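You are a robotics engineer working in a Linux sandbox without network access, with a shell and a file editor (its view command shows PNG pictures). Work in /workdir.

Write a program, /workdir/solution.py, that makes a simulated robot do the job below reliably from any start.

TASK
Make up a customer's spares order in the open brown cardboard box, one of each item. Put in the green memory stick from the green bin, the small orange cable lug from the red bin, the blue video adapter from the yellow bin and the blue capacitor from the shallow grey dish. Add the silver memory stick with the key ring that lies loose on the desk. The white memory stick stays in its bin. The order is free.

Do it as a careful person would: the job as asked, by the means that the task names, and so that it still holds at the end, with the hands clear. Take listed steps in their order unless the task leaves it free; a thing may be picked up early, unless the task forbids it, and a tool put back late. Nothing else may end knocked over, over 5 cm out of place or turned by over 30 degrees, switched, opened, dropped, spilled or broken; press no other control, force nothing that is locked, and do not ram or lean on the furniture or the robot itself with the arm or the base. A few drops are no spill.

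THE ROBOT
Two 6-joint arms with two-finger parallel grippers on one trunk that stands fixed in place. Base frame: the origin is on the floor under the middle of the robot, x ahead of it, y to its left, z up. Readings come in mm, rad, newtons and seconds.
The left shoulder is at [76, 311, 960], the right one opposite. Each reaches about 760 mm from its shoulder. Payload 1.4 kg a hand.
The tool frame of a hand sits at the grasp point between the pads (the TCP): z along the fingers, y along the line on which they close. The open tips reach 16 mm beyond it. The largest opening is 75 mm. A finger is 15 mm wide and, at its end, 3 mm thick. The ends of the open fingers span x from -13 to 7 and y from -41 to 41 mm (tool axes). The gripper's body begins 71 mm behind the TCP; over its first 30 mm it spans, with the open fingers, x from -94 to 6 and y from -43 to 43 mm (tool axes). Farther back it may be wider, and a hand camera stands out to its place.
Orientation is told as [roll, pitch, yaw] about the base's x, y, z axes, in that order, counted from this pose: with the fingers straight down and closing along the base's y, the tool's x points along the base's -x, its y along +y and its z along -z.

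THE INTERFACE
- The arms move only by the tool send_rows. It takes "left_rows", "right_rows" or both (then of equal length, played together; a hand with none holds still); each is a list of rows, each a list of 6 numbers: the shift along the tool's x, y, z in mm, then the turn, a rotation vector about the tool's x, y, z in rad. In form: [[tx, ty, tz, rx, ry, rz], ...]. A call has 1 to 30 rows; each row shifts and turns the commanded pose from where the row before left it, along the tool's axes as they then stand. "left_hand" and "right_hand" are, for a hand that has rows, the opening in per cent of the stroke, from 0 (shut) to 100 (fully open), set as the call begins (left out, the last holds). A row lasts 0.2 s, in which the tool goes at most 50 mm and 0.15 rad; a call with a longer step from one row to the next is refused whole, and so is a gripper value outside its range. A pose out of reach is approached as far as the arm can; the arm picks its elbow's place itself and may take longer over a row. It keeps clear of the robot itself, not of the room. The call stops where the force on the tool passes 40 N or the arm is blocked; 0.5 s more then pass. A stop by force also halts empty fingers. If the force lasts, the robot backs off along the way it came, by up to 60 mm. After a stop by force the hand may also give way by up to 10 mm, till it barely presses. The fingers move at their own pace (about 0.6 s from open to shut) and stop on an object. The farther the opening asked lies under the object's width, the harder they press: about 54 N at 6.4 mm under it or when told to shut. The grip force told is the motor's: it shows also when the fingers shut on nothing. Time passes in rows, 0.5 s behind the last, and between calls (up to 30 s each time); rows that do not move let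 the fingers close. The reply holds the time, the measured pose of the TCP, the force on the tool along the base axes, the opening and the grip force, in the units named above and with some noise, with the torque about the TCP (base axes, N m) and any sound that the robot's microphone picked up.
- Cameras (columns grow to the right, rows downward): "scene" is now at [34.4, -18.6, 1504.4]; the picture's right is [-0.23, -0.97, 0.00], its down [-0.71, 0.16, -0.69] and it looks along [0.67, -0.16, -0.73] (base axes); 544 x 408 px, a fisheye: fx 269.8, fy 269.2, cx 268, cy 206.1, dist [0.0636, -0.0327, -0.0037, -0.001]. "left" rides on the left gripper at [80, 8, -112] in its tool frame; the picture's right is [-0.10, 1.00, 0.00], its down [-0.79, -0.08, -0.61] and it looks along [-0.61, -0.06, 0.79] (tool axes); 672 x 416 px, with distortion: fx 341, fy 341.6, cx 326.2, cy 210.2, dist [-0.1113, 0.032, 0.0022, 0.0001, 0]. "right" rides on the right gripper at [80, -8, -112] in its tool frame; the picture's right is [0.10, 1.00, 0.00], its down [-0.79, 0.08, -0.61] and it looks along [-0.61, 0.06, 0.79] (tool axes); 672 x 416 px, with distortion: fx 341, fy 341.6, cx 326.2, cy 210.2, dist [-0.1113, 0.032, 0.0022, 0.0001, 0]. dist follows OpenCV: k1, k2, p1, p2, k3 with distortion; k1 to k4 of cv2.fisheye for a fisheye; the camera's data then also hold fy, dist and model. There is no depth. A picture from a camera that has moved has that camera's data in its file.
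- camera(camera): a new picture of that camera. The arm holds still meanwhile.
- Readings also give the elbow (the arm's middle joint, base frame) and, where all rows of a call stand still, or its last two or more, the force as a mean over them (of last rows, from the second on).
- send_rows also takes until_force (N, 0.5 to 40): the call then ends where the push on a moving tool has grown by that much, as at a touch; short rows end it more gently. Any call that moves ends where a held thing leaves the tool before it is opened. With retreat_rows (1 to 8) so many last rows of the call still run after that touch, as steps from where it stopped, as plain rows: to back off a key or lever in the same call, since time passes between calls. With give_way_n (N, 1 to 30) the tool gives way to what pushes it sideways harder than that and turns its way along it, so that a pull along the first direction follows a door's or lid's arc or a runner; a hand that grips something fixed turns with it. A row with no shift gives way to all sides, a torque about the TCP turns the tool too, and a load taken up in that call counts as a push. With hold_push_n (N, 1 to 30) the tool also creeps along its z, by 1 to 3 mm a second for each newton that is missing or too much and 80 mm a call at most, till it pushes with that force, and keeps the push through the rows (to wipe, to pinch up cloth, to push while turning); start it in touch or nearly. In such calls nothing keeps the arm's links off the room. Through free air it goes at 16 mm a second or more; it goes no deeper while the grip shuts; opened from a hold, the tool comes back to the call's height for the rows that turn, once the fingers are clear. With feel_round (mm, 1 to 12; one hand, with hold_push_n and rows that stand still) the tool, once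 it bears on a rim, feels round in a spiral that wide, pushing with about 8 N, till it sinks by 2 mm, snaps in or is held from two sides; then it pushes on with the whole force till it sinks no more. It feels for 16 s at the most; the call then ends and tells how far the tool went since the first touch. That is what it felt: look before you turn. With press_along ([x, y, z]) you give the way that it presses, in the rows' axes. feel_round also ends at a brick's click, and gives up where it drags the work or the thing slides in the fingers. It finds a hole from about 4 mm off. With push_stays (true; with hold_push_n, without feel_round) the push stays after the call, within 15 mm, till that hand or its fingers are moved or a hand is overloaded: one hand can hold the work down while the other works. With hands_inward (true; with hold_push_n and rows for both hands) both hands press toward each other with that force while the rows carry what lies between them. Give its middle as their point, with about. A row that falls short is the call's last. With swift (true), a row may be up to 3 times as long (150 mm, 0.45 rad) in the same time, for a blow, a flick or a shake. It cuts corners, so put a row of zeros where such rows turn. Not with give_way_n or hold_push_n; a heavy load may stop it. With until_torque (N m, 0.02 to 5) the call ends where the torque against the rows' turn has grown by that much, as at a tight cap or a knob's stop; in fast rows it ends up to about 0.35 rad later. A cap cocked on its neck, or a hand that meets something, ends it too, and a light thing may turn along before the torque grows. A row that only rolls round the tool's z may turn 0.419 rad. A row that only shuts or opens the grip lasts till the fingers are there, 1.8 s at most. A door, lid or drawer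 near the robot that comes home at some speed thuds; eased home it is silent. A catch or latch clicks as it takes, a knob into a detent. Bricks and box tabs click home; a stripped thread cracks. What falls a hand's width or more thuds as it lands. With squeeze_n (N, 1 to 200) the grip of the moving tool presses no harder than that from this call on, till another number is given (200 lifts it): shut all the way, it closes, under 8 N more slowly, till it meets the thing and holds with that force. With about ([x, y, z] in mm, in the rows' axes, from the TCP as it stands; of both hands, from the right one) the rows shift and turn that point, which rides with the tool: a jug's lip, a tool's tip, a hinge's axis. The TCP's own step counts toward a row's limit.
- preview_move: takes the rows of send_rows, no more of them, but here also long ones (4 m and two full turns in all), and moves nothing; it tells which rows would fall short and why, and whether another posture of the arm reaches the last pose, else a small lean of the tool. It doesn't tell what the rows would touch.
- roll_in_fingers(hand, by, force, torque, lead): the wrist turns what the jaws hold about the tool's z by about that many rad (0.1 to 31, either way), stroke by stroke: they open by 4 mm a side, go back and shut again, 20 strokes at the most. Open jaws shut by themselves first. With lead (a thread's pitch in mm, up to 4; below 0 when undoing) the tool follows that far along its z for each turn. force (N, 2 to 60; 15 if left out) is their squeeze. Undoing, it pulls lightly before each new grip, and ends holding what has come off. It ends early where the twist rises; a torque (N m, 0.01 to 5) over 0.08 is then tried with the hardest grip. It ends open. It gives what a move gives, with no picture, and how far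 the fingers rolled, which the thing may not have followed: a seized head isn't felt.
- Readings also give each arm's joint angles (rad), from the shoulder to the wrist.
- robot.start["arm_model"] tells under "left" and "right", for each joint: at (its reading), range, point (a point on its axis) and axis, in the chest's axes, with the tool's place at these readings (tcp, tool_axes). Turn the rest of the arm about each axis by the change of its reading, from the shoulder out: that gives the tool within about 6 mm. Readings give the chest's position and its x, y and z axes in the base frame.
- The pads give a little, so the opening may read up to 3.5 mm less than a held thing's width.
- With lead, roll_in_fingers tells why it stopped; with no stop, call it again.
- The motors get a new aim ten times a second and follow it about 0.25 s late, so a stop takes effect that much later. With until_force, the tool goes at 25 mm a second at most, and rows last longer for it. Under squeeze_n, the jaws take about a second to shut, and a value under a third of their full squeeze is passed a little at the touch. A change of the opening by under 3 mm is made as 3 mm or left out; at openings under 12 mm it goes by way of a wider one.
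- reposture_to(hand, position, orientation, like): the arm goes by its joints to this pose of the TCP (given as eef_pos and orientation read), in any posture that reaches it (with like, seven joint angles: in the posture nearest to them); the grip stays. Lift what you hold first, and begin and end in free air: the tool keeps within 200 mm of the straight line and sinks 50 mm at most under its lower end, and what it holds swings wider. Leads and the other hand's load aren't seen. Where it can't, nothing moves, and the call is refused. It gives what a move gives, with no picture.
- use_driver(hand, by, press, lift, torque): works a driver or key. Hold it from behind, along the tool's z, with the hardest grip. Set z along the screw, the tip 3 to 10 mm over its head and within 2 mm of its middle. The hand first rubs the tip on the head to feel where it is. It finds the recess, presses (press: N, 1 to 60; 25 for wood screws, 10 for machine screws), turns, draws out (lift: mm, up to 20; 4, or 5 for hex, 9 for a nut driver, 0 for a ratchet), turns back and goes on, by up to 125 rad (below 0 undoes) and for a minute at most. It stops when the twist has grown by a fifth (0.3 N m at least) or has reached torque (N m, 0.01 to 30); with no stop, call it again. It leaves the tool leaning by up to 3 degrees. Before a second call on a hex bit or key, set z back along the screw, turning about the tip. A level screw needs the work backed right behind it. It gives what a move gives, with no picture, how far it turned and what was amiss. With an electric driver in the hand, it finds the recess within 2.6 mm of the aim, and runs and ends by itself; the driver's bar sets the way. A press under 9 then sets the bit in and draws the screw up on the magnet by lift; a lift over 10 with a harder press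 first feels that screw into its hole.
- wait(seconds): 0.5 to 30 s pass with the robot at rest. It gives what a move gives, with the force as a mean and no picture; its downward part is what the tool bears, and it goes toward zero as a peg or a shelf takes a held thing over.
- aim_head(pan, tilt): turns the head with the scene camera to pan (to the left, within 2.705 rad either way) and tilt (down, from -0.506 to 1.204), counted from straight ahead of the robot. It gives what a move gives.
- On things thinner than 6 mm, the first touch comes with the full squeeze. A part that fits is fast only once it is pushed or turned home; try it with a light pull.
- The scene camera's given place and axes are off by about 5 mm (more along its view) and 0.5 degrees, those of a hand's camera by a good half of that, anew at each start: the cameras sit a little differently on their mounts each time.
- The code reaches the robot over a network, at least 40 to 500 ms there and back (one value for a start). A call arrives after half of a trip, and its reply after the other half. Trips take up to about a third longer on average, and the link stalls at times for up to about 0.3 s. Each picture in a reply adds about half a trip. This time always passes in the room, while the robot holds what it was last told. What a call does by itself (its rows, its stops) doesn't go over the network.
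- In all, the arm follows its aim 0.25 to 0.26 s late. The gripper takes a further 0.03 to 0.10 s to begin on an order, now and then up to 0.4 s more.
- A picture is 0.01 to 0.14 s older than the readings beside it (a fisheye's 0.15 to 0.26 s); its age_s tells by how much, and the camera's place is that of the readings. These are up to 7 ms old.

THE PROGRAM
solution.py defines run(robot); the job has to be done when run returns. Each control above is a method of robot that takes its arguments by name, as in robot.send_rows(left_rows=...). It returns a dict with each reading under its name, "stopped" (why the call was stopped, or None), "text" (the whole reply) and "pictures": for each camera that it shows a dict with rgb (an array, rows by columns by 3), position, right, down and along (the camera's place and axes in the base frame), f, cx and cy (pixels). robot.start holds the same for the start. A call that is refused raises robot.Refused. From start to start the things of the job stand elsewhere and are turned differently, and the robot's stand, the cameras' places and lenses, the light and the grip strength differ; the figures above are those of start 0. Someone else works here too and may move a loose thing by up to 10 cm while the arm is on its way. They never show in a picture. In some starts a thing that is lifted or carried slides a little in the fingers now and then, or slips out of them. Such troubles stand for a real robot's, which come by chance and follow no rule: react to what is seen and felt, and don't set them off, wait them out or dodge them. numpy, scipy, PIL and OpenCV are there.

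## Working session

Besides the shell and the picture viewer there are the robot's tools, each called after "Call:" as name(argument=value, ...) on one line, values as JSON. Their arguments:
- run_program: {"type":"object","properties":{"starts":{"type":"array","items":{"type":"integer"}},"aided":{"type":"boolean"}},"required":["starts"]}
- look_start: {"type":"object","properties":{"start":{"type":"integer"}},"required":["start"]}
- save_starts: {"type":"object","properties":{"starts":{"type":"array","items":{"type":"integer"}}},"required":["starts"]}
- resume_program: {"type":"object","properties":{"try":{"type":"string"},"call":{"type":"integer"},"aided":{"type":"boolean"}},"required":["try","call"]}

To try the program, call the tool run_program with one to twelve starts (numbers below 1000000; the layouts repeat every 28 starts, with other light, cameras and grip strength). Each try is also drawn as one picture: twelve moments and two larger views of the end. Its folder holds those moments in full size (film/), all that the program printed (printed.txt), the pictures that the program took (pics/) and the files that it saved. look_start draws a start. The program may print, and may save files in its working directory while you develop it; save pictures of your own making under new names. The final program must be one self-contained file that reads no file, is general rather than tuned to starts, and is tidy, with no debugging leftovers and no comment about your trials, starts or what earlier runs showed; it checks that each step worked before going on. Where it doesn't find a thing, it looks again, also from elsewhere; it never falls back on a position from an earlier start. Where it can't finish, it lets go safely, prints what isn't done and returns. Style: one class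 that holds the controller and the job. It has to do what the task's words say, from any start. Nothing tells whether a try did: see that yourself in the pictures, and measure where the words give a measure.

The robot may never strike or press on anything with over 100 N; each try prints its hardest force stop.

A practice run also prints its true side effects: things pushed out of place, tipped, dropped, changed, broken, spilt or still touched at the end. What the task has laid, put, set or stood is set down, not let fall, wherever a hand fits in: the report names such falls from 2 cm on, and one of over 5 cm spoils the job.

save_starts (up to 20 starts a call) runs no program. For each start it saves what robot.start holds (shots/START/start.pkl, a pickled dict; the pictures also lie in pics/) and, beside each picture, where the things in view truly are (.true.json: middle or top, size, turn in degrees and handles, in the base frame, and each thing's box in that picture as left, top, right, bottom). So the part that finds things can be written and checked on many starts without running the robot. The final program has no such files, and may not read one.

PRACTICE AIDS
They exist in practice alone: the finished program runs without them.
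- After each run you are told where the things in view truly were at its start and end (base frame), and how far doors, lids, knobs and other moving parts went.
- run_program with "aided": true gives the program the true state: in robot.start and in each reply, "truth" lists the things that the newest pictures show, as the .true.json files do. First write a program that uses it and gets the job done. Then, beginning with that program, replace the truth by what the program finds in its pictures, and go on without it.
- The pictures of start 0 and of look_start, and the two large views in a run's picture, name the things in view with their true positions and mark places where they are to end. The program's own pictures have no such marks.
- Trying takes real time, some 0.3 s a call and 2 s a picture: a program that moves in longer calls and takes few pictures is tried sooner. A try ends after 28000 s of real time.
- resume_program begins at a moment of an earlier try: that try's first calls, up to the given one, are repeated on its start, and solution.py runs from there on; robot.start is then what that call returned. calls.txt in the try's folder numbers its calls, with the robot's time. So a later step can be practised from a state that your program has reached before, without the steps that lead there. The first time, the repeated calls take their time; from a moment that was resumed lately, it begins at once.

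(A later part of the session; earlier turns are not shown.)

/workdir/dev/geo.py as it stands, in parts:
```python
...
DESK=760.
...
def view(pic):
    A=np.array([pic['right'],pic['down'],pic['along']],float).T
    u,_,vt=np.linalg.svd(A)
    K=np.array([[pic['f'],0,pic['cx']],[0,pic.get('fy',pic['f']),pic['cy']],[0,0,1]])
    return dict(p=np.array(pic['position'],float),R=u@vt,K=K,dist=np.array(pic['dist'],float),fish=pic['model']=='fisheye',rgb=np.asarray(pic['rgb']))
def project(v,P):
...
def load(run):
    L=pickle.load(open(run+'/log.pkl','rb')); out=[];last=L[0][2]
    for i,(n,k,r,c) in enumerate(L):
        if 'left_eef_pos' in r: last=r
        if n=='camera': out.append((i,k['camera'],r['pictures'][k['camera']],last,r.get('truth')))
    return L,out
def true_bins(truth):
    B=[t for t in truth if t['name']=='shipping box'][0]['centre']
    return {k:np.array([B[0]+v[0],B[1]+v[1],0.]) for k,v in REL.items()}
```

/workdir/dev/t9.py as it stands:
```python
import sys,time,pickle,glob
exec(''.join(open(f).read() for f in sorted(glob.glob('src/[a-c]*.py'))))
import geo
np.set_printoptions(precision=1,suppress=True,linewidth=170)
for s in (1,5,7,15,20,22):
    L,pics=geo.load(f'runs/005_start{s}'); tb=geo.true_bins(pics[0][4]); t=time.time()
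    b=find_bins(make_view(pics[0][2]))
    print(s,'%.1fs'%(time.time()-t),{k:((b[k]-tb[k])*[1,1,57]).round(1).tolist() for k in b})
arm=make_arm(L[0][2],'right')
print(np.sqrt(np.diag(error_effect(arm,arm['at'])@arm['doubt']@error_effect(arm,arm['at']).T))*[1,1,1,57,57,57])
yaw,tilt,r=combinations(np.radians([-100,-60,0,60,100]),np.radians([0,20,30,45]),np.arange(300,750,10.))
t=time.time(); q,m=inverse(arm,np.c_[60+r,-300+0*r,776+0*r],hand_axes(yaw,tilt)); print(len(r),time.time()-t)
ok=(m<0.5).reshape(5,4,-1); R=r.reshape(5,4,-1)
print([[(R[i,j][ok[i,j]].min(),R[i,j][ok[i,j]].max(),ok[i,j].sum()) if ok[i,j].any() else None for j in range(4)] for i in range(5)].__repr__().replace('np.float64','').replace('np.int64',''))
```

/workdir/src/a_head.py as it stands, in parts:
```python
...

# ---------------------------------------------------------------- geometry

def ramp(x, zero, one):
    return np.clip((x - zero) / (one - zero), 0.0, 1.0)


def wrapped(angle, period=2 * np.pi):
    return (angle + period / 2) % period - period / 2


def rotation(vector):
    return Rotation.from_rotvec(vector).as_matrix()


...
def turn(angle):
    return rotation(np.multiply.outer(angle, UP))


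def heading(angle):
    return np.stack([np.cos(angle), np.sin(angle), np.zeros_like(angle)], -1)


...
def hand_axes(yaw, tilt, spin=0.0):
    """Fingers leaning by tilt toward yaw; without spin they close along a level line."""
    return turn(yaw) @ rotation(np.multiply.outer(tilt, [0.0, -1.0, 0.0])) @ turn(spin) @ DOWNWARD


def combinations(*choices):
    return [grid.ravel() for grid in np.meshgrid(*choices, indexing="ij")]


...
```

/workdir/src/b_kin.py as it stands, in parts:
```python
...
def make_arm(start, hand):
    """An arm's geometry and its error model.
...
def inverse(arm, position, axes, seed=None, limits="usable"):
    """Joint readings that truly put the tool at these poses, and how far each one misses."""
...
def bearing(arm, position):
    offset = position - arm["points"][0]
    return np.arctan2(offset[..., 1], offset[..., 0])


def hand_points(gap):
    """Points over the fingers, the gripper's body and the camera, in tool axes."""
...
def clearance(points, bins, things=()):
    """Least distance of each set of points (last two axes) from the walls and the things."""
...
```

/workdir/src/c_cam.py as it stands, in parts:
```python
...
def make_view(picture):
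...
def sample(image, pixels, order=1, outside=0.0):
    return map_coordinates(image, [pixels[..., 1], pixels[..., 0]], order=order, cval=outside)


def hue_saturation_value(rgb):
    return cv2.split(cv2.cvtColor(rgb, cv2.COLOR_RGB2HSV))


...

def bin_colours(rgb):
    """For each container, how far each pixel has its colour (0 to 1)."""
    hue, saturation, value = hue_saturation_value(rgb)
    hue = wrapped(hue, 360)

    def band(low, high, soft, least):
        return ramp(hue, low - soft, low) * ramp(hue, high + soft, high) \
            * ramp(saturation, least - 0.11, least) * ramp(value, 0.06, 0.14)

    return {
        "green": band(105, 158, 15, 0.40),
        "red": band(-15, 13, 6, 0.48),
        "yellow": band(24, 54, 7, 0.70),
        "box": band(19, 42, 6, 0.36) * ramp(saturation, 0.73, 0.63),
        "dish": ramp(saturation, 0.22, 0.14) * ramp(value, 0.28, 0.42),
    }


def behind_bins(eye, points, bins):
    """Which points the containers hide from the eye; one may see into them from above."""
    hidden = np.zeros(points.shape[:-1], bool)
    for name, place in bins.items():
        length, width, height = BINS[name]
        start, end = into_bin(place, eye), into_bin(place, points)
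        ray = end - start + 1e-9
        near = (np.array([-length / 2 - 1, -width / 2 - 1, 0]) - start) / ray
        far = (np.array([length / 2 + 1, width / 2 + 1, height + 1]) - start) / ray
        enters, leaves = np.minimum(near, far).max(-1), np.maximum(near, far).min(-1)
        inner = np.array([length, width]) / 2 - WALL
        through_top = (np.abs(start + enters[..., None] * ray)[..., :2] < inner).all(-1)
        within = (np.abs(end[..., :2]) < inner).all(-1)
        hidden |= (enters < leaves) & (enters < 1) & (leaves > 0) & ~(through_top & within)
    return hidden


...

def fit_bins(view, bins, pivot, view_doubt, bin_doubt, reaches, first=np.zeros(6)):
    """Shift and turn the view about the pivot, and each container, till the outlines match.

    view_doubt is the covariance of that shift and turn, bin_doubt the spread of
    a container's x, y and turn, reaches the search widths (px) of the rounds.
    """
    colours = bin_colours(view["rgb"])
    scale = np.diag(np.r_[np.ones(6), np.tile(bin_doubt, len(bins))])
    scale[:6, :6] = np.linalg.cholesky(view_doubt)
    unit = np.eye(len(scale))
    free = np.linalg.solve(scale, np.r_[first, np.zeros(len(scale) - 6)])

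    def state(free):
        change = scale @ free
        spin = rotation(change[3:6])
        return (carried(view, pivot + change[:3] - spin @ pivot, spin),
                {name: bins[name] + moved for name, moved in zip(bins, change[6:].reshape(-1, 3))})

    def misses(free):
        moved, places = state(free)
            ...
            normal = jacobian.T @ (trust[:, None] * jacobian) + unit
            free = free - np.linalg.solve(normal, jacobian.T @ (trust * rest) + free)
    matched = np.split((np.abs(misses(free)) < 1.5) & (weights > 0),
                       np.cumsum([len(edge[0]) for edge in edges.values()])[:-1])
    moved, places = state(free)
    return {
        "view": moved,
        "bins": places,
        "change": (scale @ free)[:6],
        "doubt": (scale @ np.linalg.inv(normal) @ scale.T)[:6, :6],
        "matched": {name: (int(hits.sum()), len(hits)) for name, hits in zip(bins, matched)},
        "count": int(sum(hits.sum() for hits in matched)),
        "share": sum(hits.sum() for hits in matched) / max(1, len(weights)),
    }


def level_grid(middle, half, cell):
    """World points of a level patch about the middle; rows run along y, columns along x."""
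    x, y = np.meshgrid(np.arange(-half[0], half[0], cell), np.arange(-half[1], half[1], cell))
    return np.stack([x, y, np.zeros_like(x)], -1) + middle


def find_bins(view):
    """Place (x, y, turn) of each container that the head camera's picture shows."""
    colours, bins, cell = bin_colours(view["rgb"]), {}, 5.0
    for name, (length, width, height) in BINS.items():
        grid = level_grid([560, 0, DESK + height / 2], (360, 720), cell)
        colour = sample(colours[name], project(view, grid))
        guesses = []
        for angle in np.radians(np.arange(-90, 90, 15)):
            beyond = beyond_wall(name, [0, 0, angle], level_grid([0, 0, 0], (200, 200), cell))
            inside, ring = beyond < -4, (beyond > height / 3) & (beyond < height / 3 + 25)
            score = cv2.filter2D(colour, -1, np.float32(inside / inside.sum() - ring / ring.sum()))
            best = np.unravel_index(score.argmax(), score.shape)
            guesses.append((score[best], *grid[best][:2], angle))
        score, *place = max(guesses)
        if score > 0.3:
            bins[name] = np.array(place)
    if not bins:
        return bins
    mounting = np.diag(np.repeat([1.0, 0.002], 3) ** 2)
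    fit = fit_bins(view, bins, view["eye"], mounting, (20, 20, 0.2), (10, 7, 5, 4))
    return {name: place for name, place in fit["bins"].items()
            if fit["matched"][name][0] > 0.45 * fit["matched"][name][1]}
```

View /workdir/view/m.png

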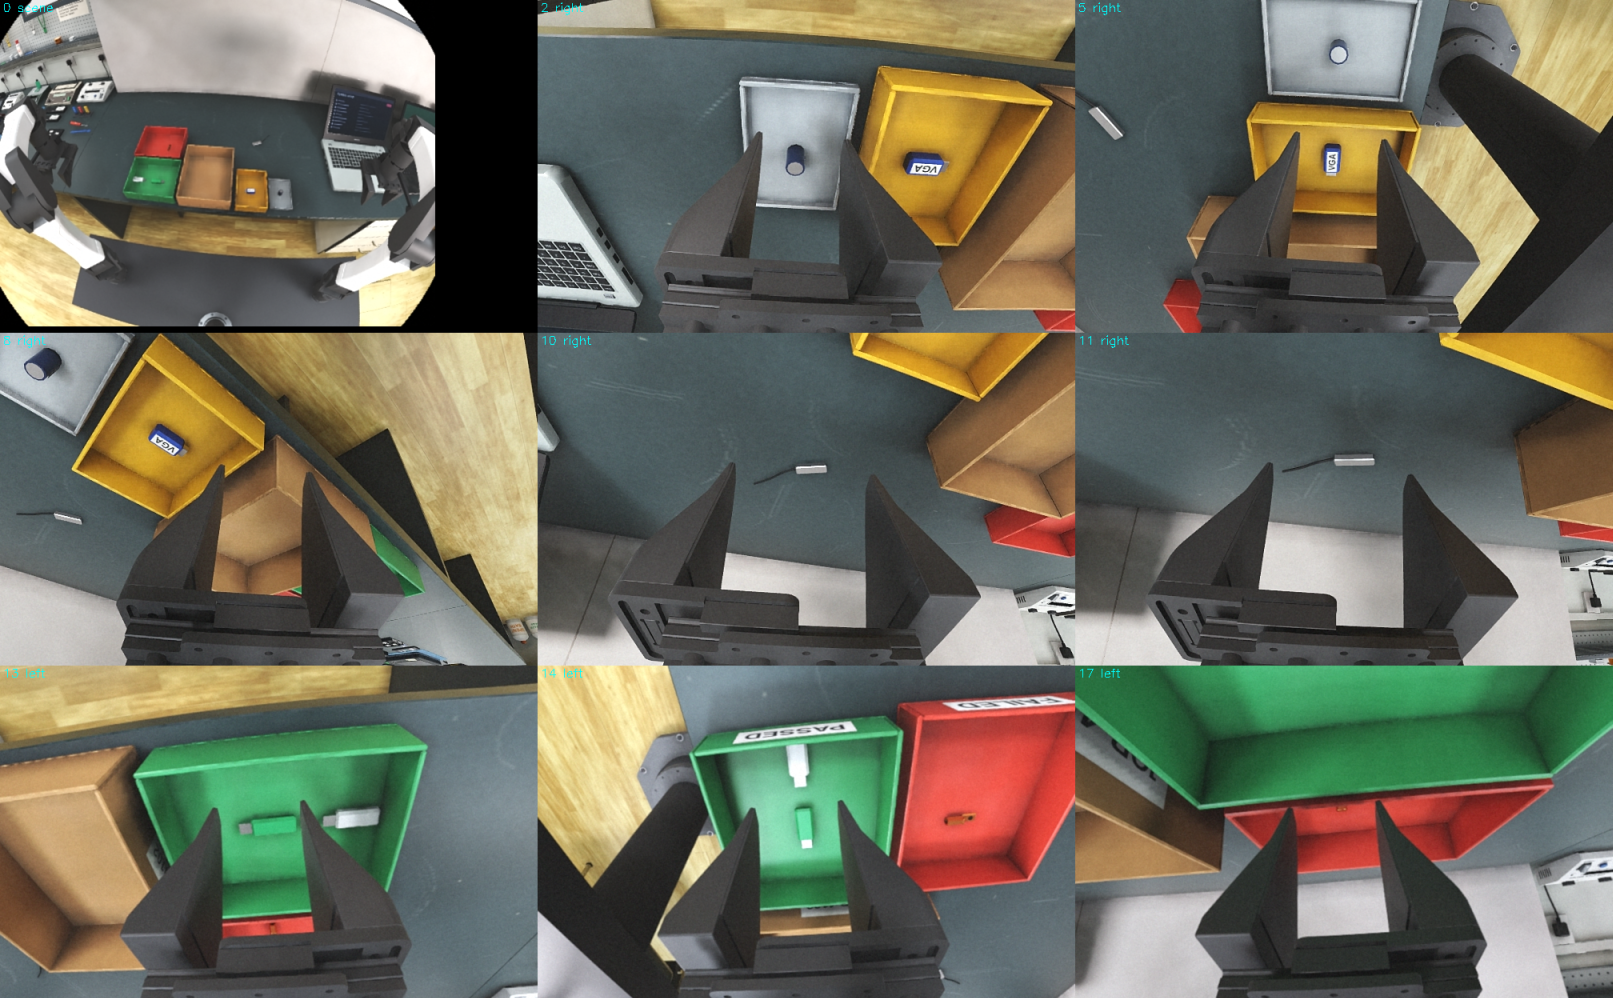

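```bash
cd /workdir && cat > dev/t11.py <<'EOF'
import sys,time,pickle,glob,json
exec(''.join(open(f).read() for f in sorted(glob.glob('src/[a-c]*.py'))))
import geo
np.set_printoptions(precision=2,suppress=True,linewidth=200)
print(glob.glob('shots/0/*'),glob.glob('shots/0/pics/*'))
for s in range(28):
    st=pickle.load(open(f'shots/{s}/start.pkl','rb'))
    T={}
    for f in glob.glob(f'shots/{s}/**/*.true.json',recursive=True):
        j=json.load(open(f)); j=j['things'] if isinstance(j,dict) and 'things' in j else j
        for t in j: T[t['name']]=t
    B=np.array(T['shipping box']['centre']); v=make_view(st['pictures']['scene'])
    H=np.dstack(hue_saturation_value(v['rgb']))
    out=[]
    for n,rel,half in (('desk',(200,-150,0),(80,150)),('dish',(-40,-285,4),(50,30)),('box',(0,0,35),(90,70)),('yel',(-40,-170,20),(60,40))):
        g=level_grid([B[0]+rel[0],B[1]+rel[1],760+rel[2]],half,6); px=project(v,g)
        x=np.stack([sample(H[...,c],px,0) for c in range(3)],-1).reshape(-1,3)
        out.append(n+' %3d %.2f/%.2f/%.2f %.2f'%(np.median(x[:,0]),*np.percentile(x[:,1],[15,50,85]),np.median(x[:,2])))
    k=T.get('keyring memory stick')
    print(s,' | '.join(out))
EOF
python3 dev/t11.py
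```

```text
['shots/0/start.pkl', 'shots/0/pics'] ['shots/0/pics/000_scene.png', 'shots/0/pics/000_left.json', 'shots/0/pics/000_left.png', 'shots/0/pics/000_scene.json', 'shots/0/pics/000_scene.true.json', 'shots/0/pics/000_right.true.json', 'shots/0/pics/000_right.png', 'shots/0/pics/000_left.true.json', 'shots/0/pics/000_right.json']
0 desk  39 0.10/0.13/0.19 0.23 | dish  39 0.08/0.10/0.12 0.23 | box  29 0.56/0.58/0.59 0.59 | yel  36 0.09/0.12/0.35 0.21
1 desk 186 0.04/0.16/0.23 0.32 | dish 202 0.02/0.07/0.08 0.55 | box  28 0.48/0.51/0.52 0.66 | yel  37 0.04/0.64/0.76 0.69
2 desk  36 0.09/0.15/0.20 0.27 | dish  34 0.12/0.15/0.21 0.26 | box  27 0.59/0.61/0.62 0.56 | yel  33 0.19/0.73/0.78 0.65
3 desk 182 0.06/0.15/0.16 0.25 | dish 192 0.01/0.04/0.06 0.41 | box  28 0.51/0.54/0.55 0.52 | yel  37 0.03/0.73/0.78 0.62
4 desk  53 0.09/0.13/0.15 0.24 | dish  59 0.06/0.08/0.13 0.26 | box  30 0.55/0.57/0.58 0.56 | yel  34 0.21/0.70/0.78 0.56
5 desk 103 0.08/0.10/0.15 0.19 | dish  45 0.13/0.14/0.15 0.41 | box  27 0.61/0.63/0.64 0.52 | yel  31 0.76/0.80/0.81 0.51
6 desk  45 0.08/0.10/0.15 0.22 | dish  78 0.05/0.06/0.07 0.56 | box  29 0.56/0.58/0.59 0.55 | yel  36 0.53/0.77/0.79 0.65
7 desk 163 0.05/0.12/0.15 0.20 | dish 125 0.02/0.04/0.05 0.18 | box  28 0.50/0.54/0.56 0.41 | yel  33 0.09/0.69/0.76 0.42
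8 desk 115 0.04/0.06/0.19 0.22 | dish 161 0.05/0.08/0.09 0.47 | box  31 0.50/0.52/0.54 0.53 | yel  38 0.34/0.73/0.76 0.57
9 desk  23 0.08/0.12/0.16 0.21 | dish  21 0.03/0.06/0.10 0.32 | box  26 0.55/0.57/0.58 0.57 | yel  25 0.07/0.11/0.77 0.20
10 desk  80 0.05/0.08/0.17 0.22 | dish 100 0.03/0.04/0.06 0.22 | box  31 0.51/0.53/0.54 0.51 | yel  42 0.03/0.17/0.74 0.25
11 desk 161 0.04/0.12/0.17 0.22 | dish 146 0.02/0.04/0.07 0.19 | box  29 0.49/0.53/0.54 0.43 | yel  34 0.11/0.71/0.74 0.49
12 desk 159 0.10/0.16/0.17 0.29 | dish 130 0.05/0.05/0.06 0.59 | box  31 0.52/0.55/0.56 0.54 | yel  39 0.72/0.77/0.79 0.67
13 desk  49 0.03/0.06/0.16 0.26 | dish 105 0.01/0.02/0.06 0.25 | box  29 0.51/0.53/0.54 0.56 | yel  38 0.02/0.25/0.74 0.31
14 desk 167 0.05/0.15/0.18 0.24 | dish 167 0.07/0.08/0.09 0.49 | box  30 0.49/0.53/0.54 0.45 | yel  36 0.69/0.74/0.76 0.59
15 desk 179 0.03/0.14/0.18 0.24 | dish 200 0.02/0.03/0.05 0.23 | box  29 0.52/0.54/0.56 0.56 | yel  37 0.01/0.13/0.75 0.29
16 desk 168 0.02/0.08/0.19 0.19 | dish 203 0.02/0.04/0.06 0.19 | box  28 0.50/0.52/0.54 0.46 | yel  36 0.03/0.52/0.75 0.32
17 desk 160 0.09/0.12/0.14 0.21 | dish 150 0.03/0.04/0.05 0.45 | box  28 0.53/0.55/0.56 0.53 | yel  32 0.69/0.75/0.77 0.50
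18 desk  49 0.04/0.08/0.16 0.28 | dish  72 0.02/0.04/0.08 0.28 | box  29 0.51/0.53/0.55 0.62 | yel  35 0.04/0.32/0.75 0.38
19 desk 217 0.04/0.06/0.21 0.22 | dish 214 0.09/0.10/0.11 0.37 | box  27 0.48/0.51/0.52 0.51 | yel  34 0.51/0.73/0.75 0.57
20 desk 168 0.11/0.17/0.19 0.28 | dish 105 0.04/0.05/0.06 0.28 | box  32 0.52/0.54/0.55 0.60 | yel  41 0.29/0.76/0.78 0.71
21 desk 150 0.08/0.10/0.40 0.22 | dish  39 0.05/0.06/0.07 0.40 | box  26 0.56/0.58/0.60 0.52 | yel  34 0.34/0.78/0.80 0.60
22 desk  94 0.02/0.13/0.39 0.27 | dish 193 0.02/0.03/0.04 0.54 | box  28 0.51/0.54/0.55 0.55 | yel  38 0.51/0.76/0.79 0.65
23 desk 189 0.02/0.12/0.21 0.21 | dish 210 0.03/0.07/0.09 0.21 | box  28 0.49/0.51/0.52 0.47 | yel  34 0.05/0.58/0.72 0.36
24 desk 124 0.02/0.06/0.17 0.22 | dish 193 0.06/0.07/0.08 0.54 | box  29 0.50/0.52/0.54 0.50 | yel  36 0.46/0.75/0.77 0.57
25 desk 193 0.06/0.10/0.26 0.26 | dish 203 0.08/0.12/0.14 0.25 | box  31 0.43/0.46/0.48 0.49 | yel 188 0.09/0.13/0.71 0.27
26 desk 198 0.02/0.16/0.21 0.21 | dish 228 0.04/0.07/0.12 0.18 | box  27 0.47/0.50/0.51 0.42 | yel  35 0.07/0.65/0.75 0.46
27 desk 156 0.03/0.04/0.18 0.22 | dish 190 0.06/0.08/0.10 0.55 | box  31 0.39/0.50/0.52 0.55 | yel 183 0.03/0.05/0.47 0.21
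```

```bash
cd /workdir && python3 - <<'EOF'
import re
s=open('src/c_cam.py').read()
old=s[s.index('def bin_colours'):s.index('def behind_bins')]
new='''def bin_colours(view):
    """For each container, how far each pixel has its colour (0 to 1)."""
    hue, saturation, value = hue_saturation_value(view["rgb"])
    hue = wrapped(hue, 360)
    pixels = project(view, level_grid([580, 0, DESK], (220, 480), 8.0))
    bare = (sample(view["hidden"], pixels, 0, 1) == 0) & (sample(saturation, pixels) < 0.35)
    desk = np.percentile(sample(value, pixels[bare]), 35) if bare.sum() > 60 else 0.25

    def band(low, high, soft, least):
        return ramp(hue, low - soft, low) * ramp(hue, high + soft, high) \\
            * ramp(saturation, least - 0.11, least) * ramp(value, 0.06, 0.14)

    return {
        "green": band(105, 158, 15, 0.40),
        "red": band(-15, 13, 6, 0.48),
        "yellow": band(24, 54, 7, 0.69),
        "box": band(19, 42, 6, 0.36) * ramp(saturation, 0.75, 0.67),
        "dish": ramp(saturation, 0.23, 0.16) * ramp(value / min(desk, 0.3), 1.2, 1.7),
    }


'''
s=s.replace(old,new)
s=s.replace('''def fit_bins(view, bins, pivot, view_doubt, bin_doubt, reaches, first=np.zeros(6)):
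    """Shift and turn the view about the pivot, and each container, till the outlines match.

    view_doubt is the covariance of that shift and turn, bin_doubt the spread of
    a container's x, y and turn, reaches the search widths (px) of the rounds.
    """
    colours = bin_colours(view["rgb"])
    scale = np.diag(np.r_[np.ones(6), np.tile(bin_doubt, len(bins))])
    scale[:6, :6] = np.linalg.cholesky(view_doubt)
    unit = np.eye(len(scale))
    free = np.linalg.solve(scale, np.r_[first, np.zeros(len(scale) - 6)])
''','''def fit_bins(view, bins, pivot, doubt, reaches, first=np.zeros(6)):
    """Shift and turn the view about the pivot, and each container, till the outlines match.

    doubt is the covariance of that shift and turn and of each container's place,
    reaches are the search widths (px) of the rounds, first is the first guess.
    """
    colours, scale, unit = bin_colours(view), np.linalg.cholesky(doubt), np.eye(len(doubt))
    free = np.r_[np.linalg.solve(scale[:6, :6], first), np.zeros(len(doubt) - 6)]
''')
s=s.replace('''        "change": (scale @ free)[:6],
        "doubt": (scale @ np.linalg.inv(normal) @ scale.T)[:6, :6],''','''        "change": scale @ free,
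        "doubt": scale @ np.linalg.inv(normal) @ scale.T,''')
s=s.replace('colours, bins, cell = bin_colours(view["rgb"]), {}, 5.0','colours, bins, cell = bin_colours(view), {}, 5.0')
s=s.replace('''    mounting = np.diag(np.repeat([1.0, 0.002], 3) ** 2)
    fit = fit_bins(view, bins, view["eye"], mounting, (20, 20, 0.2), (10, 7, 5, 4))''','''    spreads = np.r_[np.repeat([1.0, 0.002], 3), np.tile([20, 20, 0.2], len(bins))]
    fit = fit_bins(view, bins, view["eye"], np.diag(spreads ** 2), (10, 7, 5, 4))''')
open('src/c_cam.py','w').write(s)
EOF
python3 dev/t9.py | head -6
cat > dev/tr.py <<'EOF'
import glob,json,pickle,numpy as np
def truth_of(s):
    T=[]
    for f in glob.glob(f'shots/{s}/pics/*.true.json'):
        j=json.load(open(f)); j=j['things'] if isinstance(j,dict) and 'things' in j else j
        for t in j:
            if not any(u['name']==t['name'] and u['centre']==t['centre'] for u in T): T.append(t)
    return T
if __name__=='__main__':
    for t in truth_of(1): print(t)
    for s in range(28):
        T={t['name']:t for t in truth_of(s)}; k=T.get('keyring memory stick')
        print(s,T['shipping box']['centre'],k and (k['centre'],k['yaw']))
EOF
python3 dev/tr.py; ls runs/005_start1; head -c 1500 runs/005_start1/calls.txt
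```

```text
1 0.3s {'box': [3.2, 0.8, 0.2], 'green': [2.1, -0.4, 0.2], 'red': [4.3, 1.5, 0.3], 'yellow': [3.3, -1.5, 0.7], 'dish': [5.2, -2.0, 0.5]}
5 0.3s {'box': [5.4, 5.2, -0.1], 'green': [5.3, 1.2, 0.3], 'red': [7.8, 6.2, 0.1], 'yellow': [5.0, 4.0, -0.4], 'dish': [6.4, 5.7, 0.0]}
7 0.3s {'box': [3.6, 9.8, 0.2], 'green': [2.9, 10.8, -0.6], 'red': [6.3, 13.0, 0.7], 'yellow': [5.7, 6.3, 0.7], 'dish': [5.2, 6.2, 1.3]}
15 0.3s {'box': [2.2, 2.3, 0.1], 'green': [0.3, 1.2, 0.1], 'red': [0.7, 2.0, 0.5], 'yellow': [3.2, 1.2, -0.1], 'dish': [5.0, 0.3, 1.1]}
20 0.3s {'box': [4.6, 0.6, 0.1], 'green': [6.6, 3.3, 0.4], 'red': [12.3, 2.5, -0.8], 'yellow': [3.5, -3.9, -0.3], 'dish': [5.0, -5.5, -1.7]}
22 0.3s {'box': [6.9, 7.5, 0.3], 'green': [3.8, 10.1, -0.0], 'red': [17.5, 14.5, -0.3], 'yellow': [5.4, -1.9, 0.0], 'dish': [6.6, -0.6, -0.9]}
{'name': 'memory stick', 'centre': [440.0, 277.0, 768.0], 'size': [19.0, 9.0, 54.0], 'yaw': -180.0, 'tilt': 90, 'foot_top_z': [764.0, 773.0], 'box': [242, 137, 256, 145]}
{'name': 'shipping box', 'centre': [470.0, 80.0, 795.0], 'size': [240.0, 190.0, 70.0], 'yaw': -180.0, 'tilt': 0, 'foot_top_z': [760.0, 830.0], 'box': [265, 106, 354, 197]}
{'name': 'cable lug', 'centre': [620.0, 270.0, 769.0], 'size': [9.0, 11.0, 36.0], 'yaw': -178.0, 'tilt': 90, 'foot_top_z': [764.0, 773.0]}
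{'name': 'video adapter', 'centre': [430.0, -87.0, 771.0], 'size': [18.0, 38.0, 14.0], 'yaw': -180.0, 'tilt': 0, 'foot_top_z': [764.0, 778.0], 'box': [351, 178, 360, 187]}
{'name': 'capacitor', 'centre': [430.0, -205.0, 776.0], 'size': [16.0, 16.0, 24.0], 'yaw': -180.0, 'tilt': 0, 'foot_top_z': [764.0, 788.0]}
{'name': 'keyring memory stick', 'centre': [708.0, -144.0, 763.0], 'size': [39.0, 107.0, 7.0], 'yaw': 24.0, 'tilt': 0, 'foot_top_z': [760.0, 767.0], 'box': [375, 121, 397, 131]}
{'name': 'untested bin', 'centre': [430.0, -90.0, 780.0], 'size': [160.0, 116.0, 40.0], 'yaw': -180.0, 'tilt': 0, 'foot_top_z': [760.0, 800.0], 'box': [331, 151, 384, 214]}
{'name': 'passed bin', 'centre': [440.0, 290.0, 785.0], 'size': [170.0, 200.0, 50.0], 'yaw': -180.0, 'tilt': 0, 'foot_top_z': [760.0, 810.0], 'box': [201, 104, 283, 173]}
{'name': 'parts dish', 'centre': [430.0, -205.0, 766.0], 'size': [130.0, 90.0, 12.0], 'yaw': -180.0, 'tilt': 0, 'foot_top_z': [760.0, 772.0], 'box': [374, 184, 403, 221]}
{'name': 'memory stick', 'centre': [440.0, 357.0, 768.0], 'size': [19.0, 9.0, 54.0], 'yaw': 180.0, 'tilt': 90, 'foot_top_z': [764.0, 773.0]}
{'name': 'failed bin', 'centre': [620.0, 300.0, 785.0], 'size': [170.0, 200.0, 50.0], 'yaw': 180.0, 'tilt': 0, 'foot_top_z': [760.0, 810.0], 'box': [225, 70, 300, 123]}
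0 [520.0, 80.0, 795.0] ([626.0, -259.0, 763.0], -77.0)
1 [470.0, 80.0, 795.0] ([708.0, -144.0, 763.0], 24.0)
2 [420.0, 130.0, 795.0] ([661.0, -57.0, 763.0], -137.0)
3 [470.0, 130.0, 795.0] ([584.0, -191.0, 763.0], -58.0)
4 [470.0, 30.0, 795.0] ([627.0, -184.0, 763.0], -105.0)
5 [470.0, 130.0, 795.0] ([695.0, -4.0, 763.0], 108.0)
6 [420.0, 80.0, 795.0] ([646.0, -48.0, 763.0], 176.0)
7 [420.0, 80.0, 795.0] ([599.0, -136.0, 763.0], -96.0)
8 [420.0, 80.0, 795.0] ([606.0, -30.0, 763.0], 177.0)
9 [470.0, 30.0, 795.0] ([650.0, -139.0, 763.0], -83.0)
10 [470.0, 130.0, 795.0] ([735.0, -36.0, 763.0], 71.0)
11 [420.0, 80.0, 795.0] ([639.0, -122.0, 763.0], 59.0)
12 [470.0, 30.0, 795.0] ([724.0, -232.0, 763.0], 14.0)
13 [470.0, 130.0, 795.0] ([693.0, -182.0, 763.0], -17.0)
14 [420.0, 80.0, 795.0] ([552.0, -269.0, 763.0], -66.0)
15 [520.0, 130.0, 795.0] ([657.0, -118.0, 763.0], -124.0)
16 [470.0, 30.0, 795.0] ([566.0, -214.0, 763.0], 16.0)
17 [420.0, 130.0, 795.0] ([597.0, -133.0, 763.0], 34.0)
18 [470.0, 130.0, 795.0] ([698.0, -112.0, 763.0], 76.0)
19 [420.0, 80.0, 795.0] ([644.0, -121.0, 763.0], -31.0)
20 [520.0, 80.0, 795.0] ([748.0, -145.0, 763.0], 47.0)
21 [470.0, 130.0, 795.0] ([677.0, -43.0, 763.0], -144.0)
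22 [470.0, 30.0, 795.0] ([665.0, -227.0, 763.0], -88.0)
23 [470.0, 80.0, 795.0] ([687.0, -15.0, 763.0], 106.0)
24 [420.0, 80.0, 795.0] ([704.0, -92.0, 763.0], 84.0)
25 [470.0, 130.0, 795.0] ([629.0, -81.0, 763.0], 49.0)
26 [470.0, 130.0, 795.0] ([638.0, -59.0, 763.0], -100.0)
27 [470.0, 30.0, 795.0] ([660.0, -70.0, 763.0], 58.0)
calls.txt
film
film.png
log.pkl
pics
printed.txt
solution.py
1 2.2 s send_rows
2 4.7 s send_rows
3 6.0 s aim_head
4 6.2 s camera
5 8.3 s send_rows
6 8.5 s camera
7 9.6 s send_rows
8 9.7 s camera
9 10.8 s send_rows
10 11.0 s camera
11 12.9 s send_rows
12 13.0 s camera
13 16.6 s send_rows
14 16.7 s camera
15 17.9 s send_rows
16 18.0 s camera
17 20.2 s send_rows
18 20.3 s camera
19 21.7 s send_rows
20 21.8 s camera
21 23.0 s send_rows
22 23.1 s camera
23 25.3 s send_rows
24 25.4 s camera
25 26.9 s send_rows
26 27.0 s camera
27 29.2 s send_rows
28 30.9 s send_rows
29 33.0 s send_rows
30 33.1 s camera
31 34.3 s send_rows
32 34.4 s camera
33 37.9 s send_rows
34 38.1 s camera
35 44.4 s send_rows
36 44.6 s camera
37 48.2 s send_rows
38 48.4 s camera
39 49.8 s send_rows
40 49.9 s camera
41 51.8 s send_rows
42 52.0 s camera
```

```bash
cd /workdir && cat > dev/t12.py <<'EOF'
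import sys,time,pickle,glob
exec(''.join(open(f).read() for f in sorted(glob.glob('src/[a-c]*.py'))))
import geo,tr
np.set_printoptions(precision=0,suppress=True,linewidth=200)
FACE=np.array([(x,0,z) for z in np.arange(16,-12,-2.) for x in np.arange(6,-6.1-0.68*(16-z),-2)])
def pinch(axes,h):
    f=FACE@axes.swapaxes(-1,-2); lo=f[...,2].min(-1,keepdims=True); g=f[...,2]-lo<h
    m=(f*g[...,None]).sum(-2)/g.sum(-1)[...,None]; m[...,2]=lo[...,0]; return -m
for s in range(28):
    st=pickle.load(open(f'shots/{s}/start.pkl','rb')); T=tr.truth_of(s); bins=geo.true_bins(T)
    k=[t for t in T if t['name'].startswith('keyring')][0]; psi=np.radians(k['yaw'])
    at=np.array([*k['centre'][:2],760.])+turn(psi)@[-12,32,0]; ang=psi+np.pi/2
    arm=make_arm(st,'right'); b=bearing(arm,at)
    out=[]
    for kind,spots,a0,skews in (('body',[at+heading(ang)*d for d in(-9,0,9)],ang,(-16,-8,0,8,16)),('cord',[at+turn(ang)@[-22-63*t,-31*t,0] for t in(.25,.5,.8)],ang+np.radians(26),(-28,-14,0,14,28))):
        i,sense,skew,tilt,roll=combinations([0,1,2],[0,np.pi],np.radians(skews),np.radians(np.arange(0,46,5)),np.radians([-10,0,10]))
        yaw=a0+sense+skew
        axes=rotation(heading(yaw)*roll[:,None])@hand_axes(yaw,tilt)
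        pos=np.array(spots)[i]+pinch(axes,7)
        q,m=inverse(arm,pos,axes); P=hand_points(40)
        room=clearance(pos[:,None]+P@axes.swapaxes(-1,-2),bins)
        ok=(m<0.5)&(room>8)
        for nm,sel in(('flat',ok&(roll==0)),('roll',ok)):
            out.append(f'{kind}/{nm} '+(f'n={sel.sum():3d} t={np.degrees(tilt[sel].min()):2.0f}' if sel.any() else '----------'))
    print('%2d r=%3.0f off=%4.0f'%(s,np.linalg.norm((at-arm['points'][0])[:2]),np.degrees(wrapped(ang-b))),' | '.join(out))
EOF
time python3 dev/t12.py
```

```text
 0 r=598 off=   7 body/flat n= 57 t=25 | body/roll n=176 t=25 | cord/flat n=101 t= 0 | cord/roll n=290 t= 0
 1 r=649 off=  98 body/flat ---------- | body/roll ---------- | cord/flat n=  1 t=45 | cord/roll n=  5 t=40
 2 r=672 off= -67 body/flat ---------- | body/roll ---------- | cord/flat n= 10 t=35 | cord/roll n= 31 t=30
 3 r=562 off=  18 body/flat n= 85 t=20 | body/roll n=257 t=10 | cord/flat n=143 t= 0 | cord/roll n=382 t= 0
 4 r=613 off= -26 body/flat n= 24 t=30 | body/roll n= 66 t=25 | cord/flat n= 66 t=15 | cord/roll n=202 t=10
 5 r=668 off= 174 body/flat n=  5 t=40 | body/roll n= 13 t=40 | cord/flat ---------- | cord/roll ----------
 6 r=635 off=-114 body/flat ---------- | body/roll n= 10 t=35 | cord/flat ---------- | cord/roll ----------
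 7 r=598 off= -23 body/flat n= 56 t=25 | body/roll n=161 t=20 | cord/flat n= 82 t=10 | cord/roll n=244 t= 5
 8 r=605 off=-116 body/flat n=  9 t=40 | body/roll n= 50 t=25 | cord/flat ---------- | cord/roll n=  6 t=35
 9 r=645 off=  -9 body/flat n= 23 t=35 | body/roll n= 61 t=35 | cord/flat n= 43 t=20 | cord/roll n=131 t=15
10 r=693 off= 139 body/flat ---------- | body/roll ---------- | cord/flat ---------- | cord/roll ----------
11 r=576 off= 130 body/flat n= 19 t=25 | body/roll n= 80 t= 0 | cord/flat n= 35 t=30 | cord/roll n=116 t=25
12 r=652 off=  95 body/flat ---------- | body/roll ---------- | cord/flat ---------- | cord/roll n=  4 t=40
13 r=649 off=  59 body/flat ---------- | body/roll n=  8 t=40 | cord/flat ---------- | cord/roll ----------
14 r=520 off=  18 body/flat n=118 t= 5 | body/roll n=352 t= 0 | cord/flat n=168 t= 0 | cord/roll n=480 t= 0
15 r=654 off= -49 body/flat ---------- | body/roll ---------- | cord/flat n= 27 t=25 | cord/roll n= 89 t=20
16 r=499 off=  93 body/flat n= 24 t= 0 | body/roll n= 37 t= 0 | cord/flat n=119 t= 0 | cord/roll n=299 t= 0
17 r=542 off= 104 body/flat n= 29 t= 0 | body/roll n=213 t= 0 | cord/flat n= 50 t=20 | cord/roll n=175 t= 0
18 r=632 off= 149 body/flat n=  7 t=35 | body/roll n= 35 t=30 | cord/flat n=  3 t=45 | cord/roll n= 10 t=45
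19 r=627 off=  39 body/flat n= 22 t=35 | body/roll n= 79 t=30 | cord/flat n= 15 t=30 | cord/roll n= 63 t=20
20 r=678 off= 123 body/flat ---------- | body/roll ---------- | cord/flat ---------- | cord/roll ----------
21 r=688 off= -74 body/flat ---------- | body/roll ---------- | cord/flat ---------- | cord/roll n=  1 t=40
22 r=642 off=  -6 body/flat n= 33 t=35 | body/roll n=100 t=35 | cord/flat n= 62 t=20 | cord/roll n=186 t=15
23 r=655 off= 172 body/flat n=  2 t=40 | body/roll n=  6 t=40 | cord/flat ---------- | cord/roll ----------
24 r=643 off= 156 body/flat n= 23 t=35 | body/roll n= 74 t=35 | cord/flat ---------- | cord/roll n=  3 t=45
25 r=585 off= 116 body/flat n=  4 t=30 | body/roll n= 35 t= 0 | cord/flat n=  6 t=30 | cord/roll n= 26 t=25
26 r=660 off= -32 body/flat n=  1 t=40 | body/roll n=  5 t=40 | cord/flat n= 31 t=25 | cord/roll n= 96 t=20
27 r=614 off= 125 body/flat ---------- | body/roll ---------- | cord/flat n=  3 t=40 | cord/roll n=  9 t=35
real	0m8.485s
user	0m7.790s
sys	0m0.638s
```

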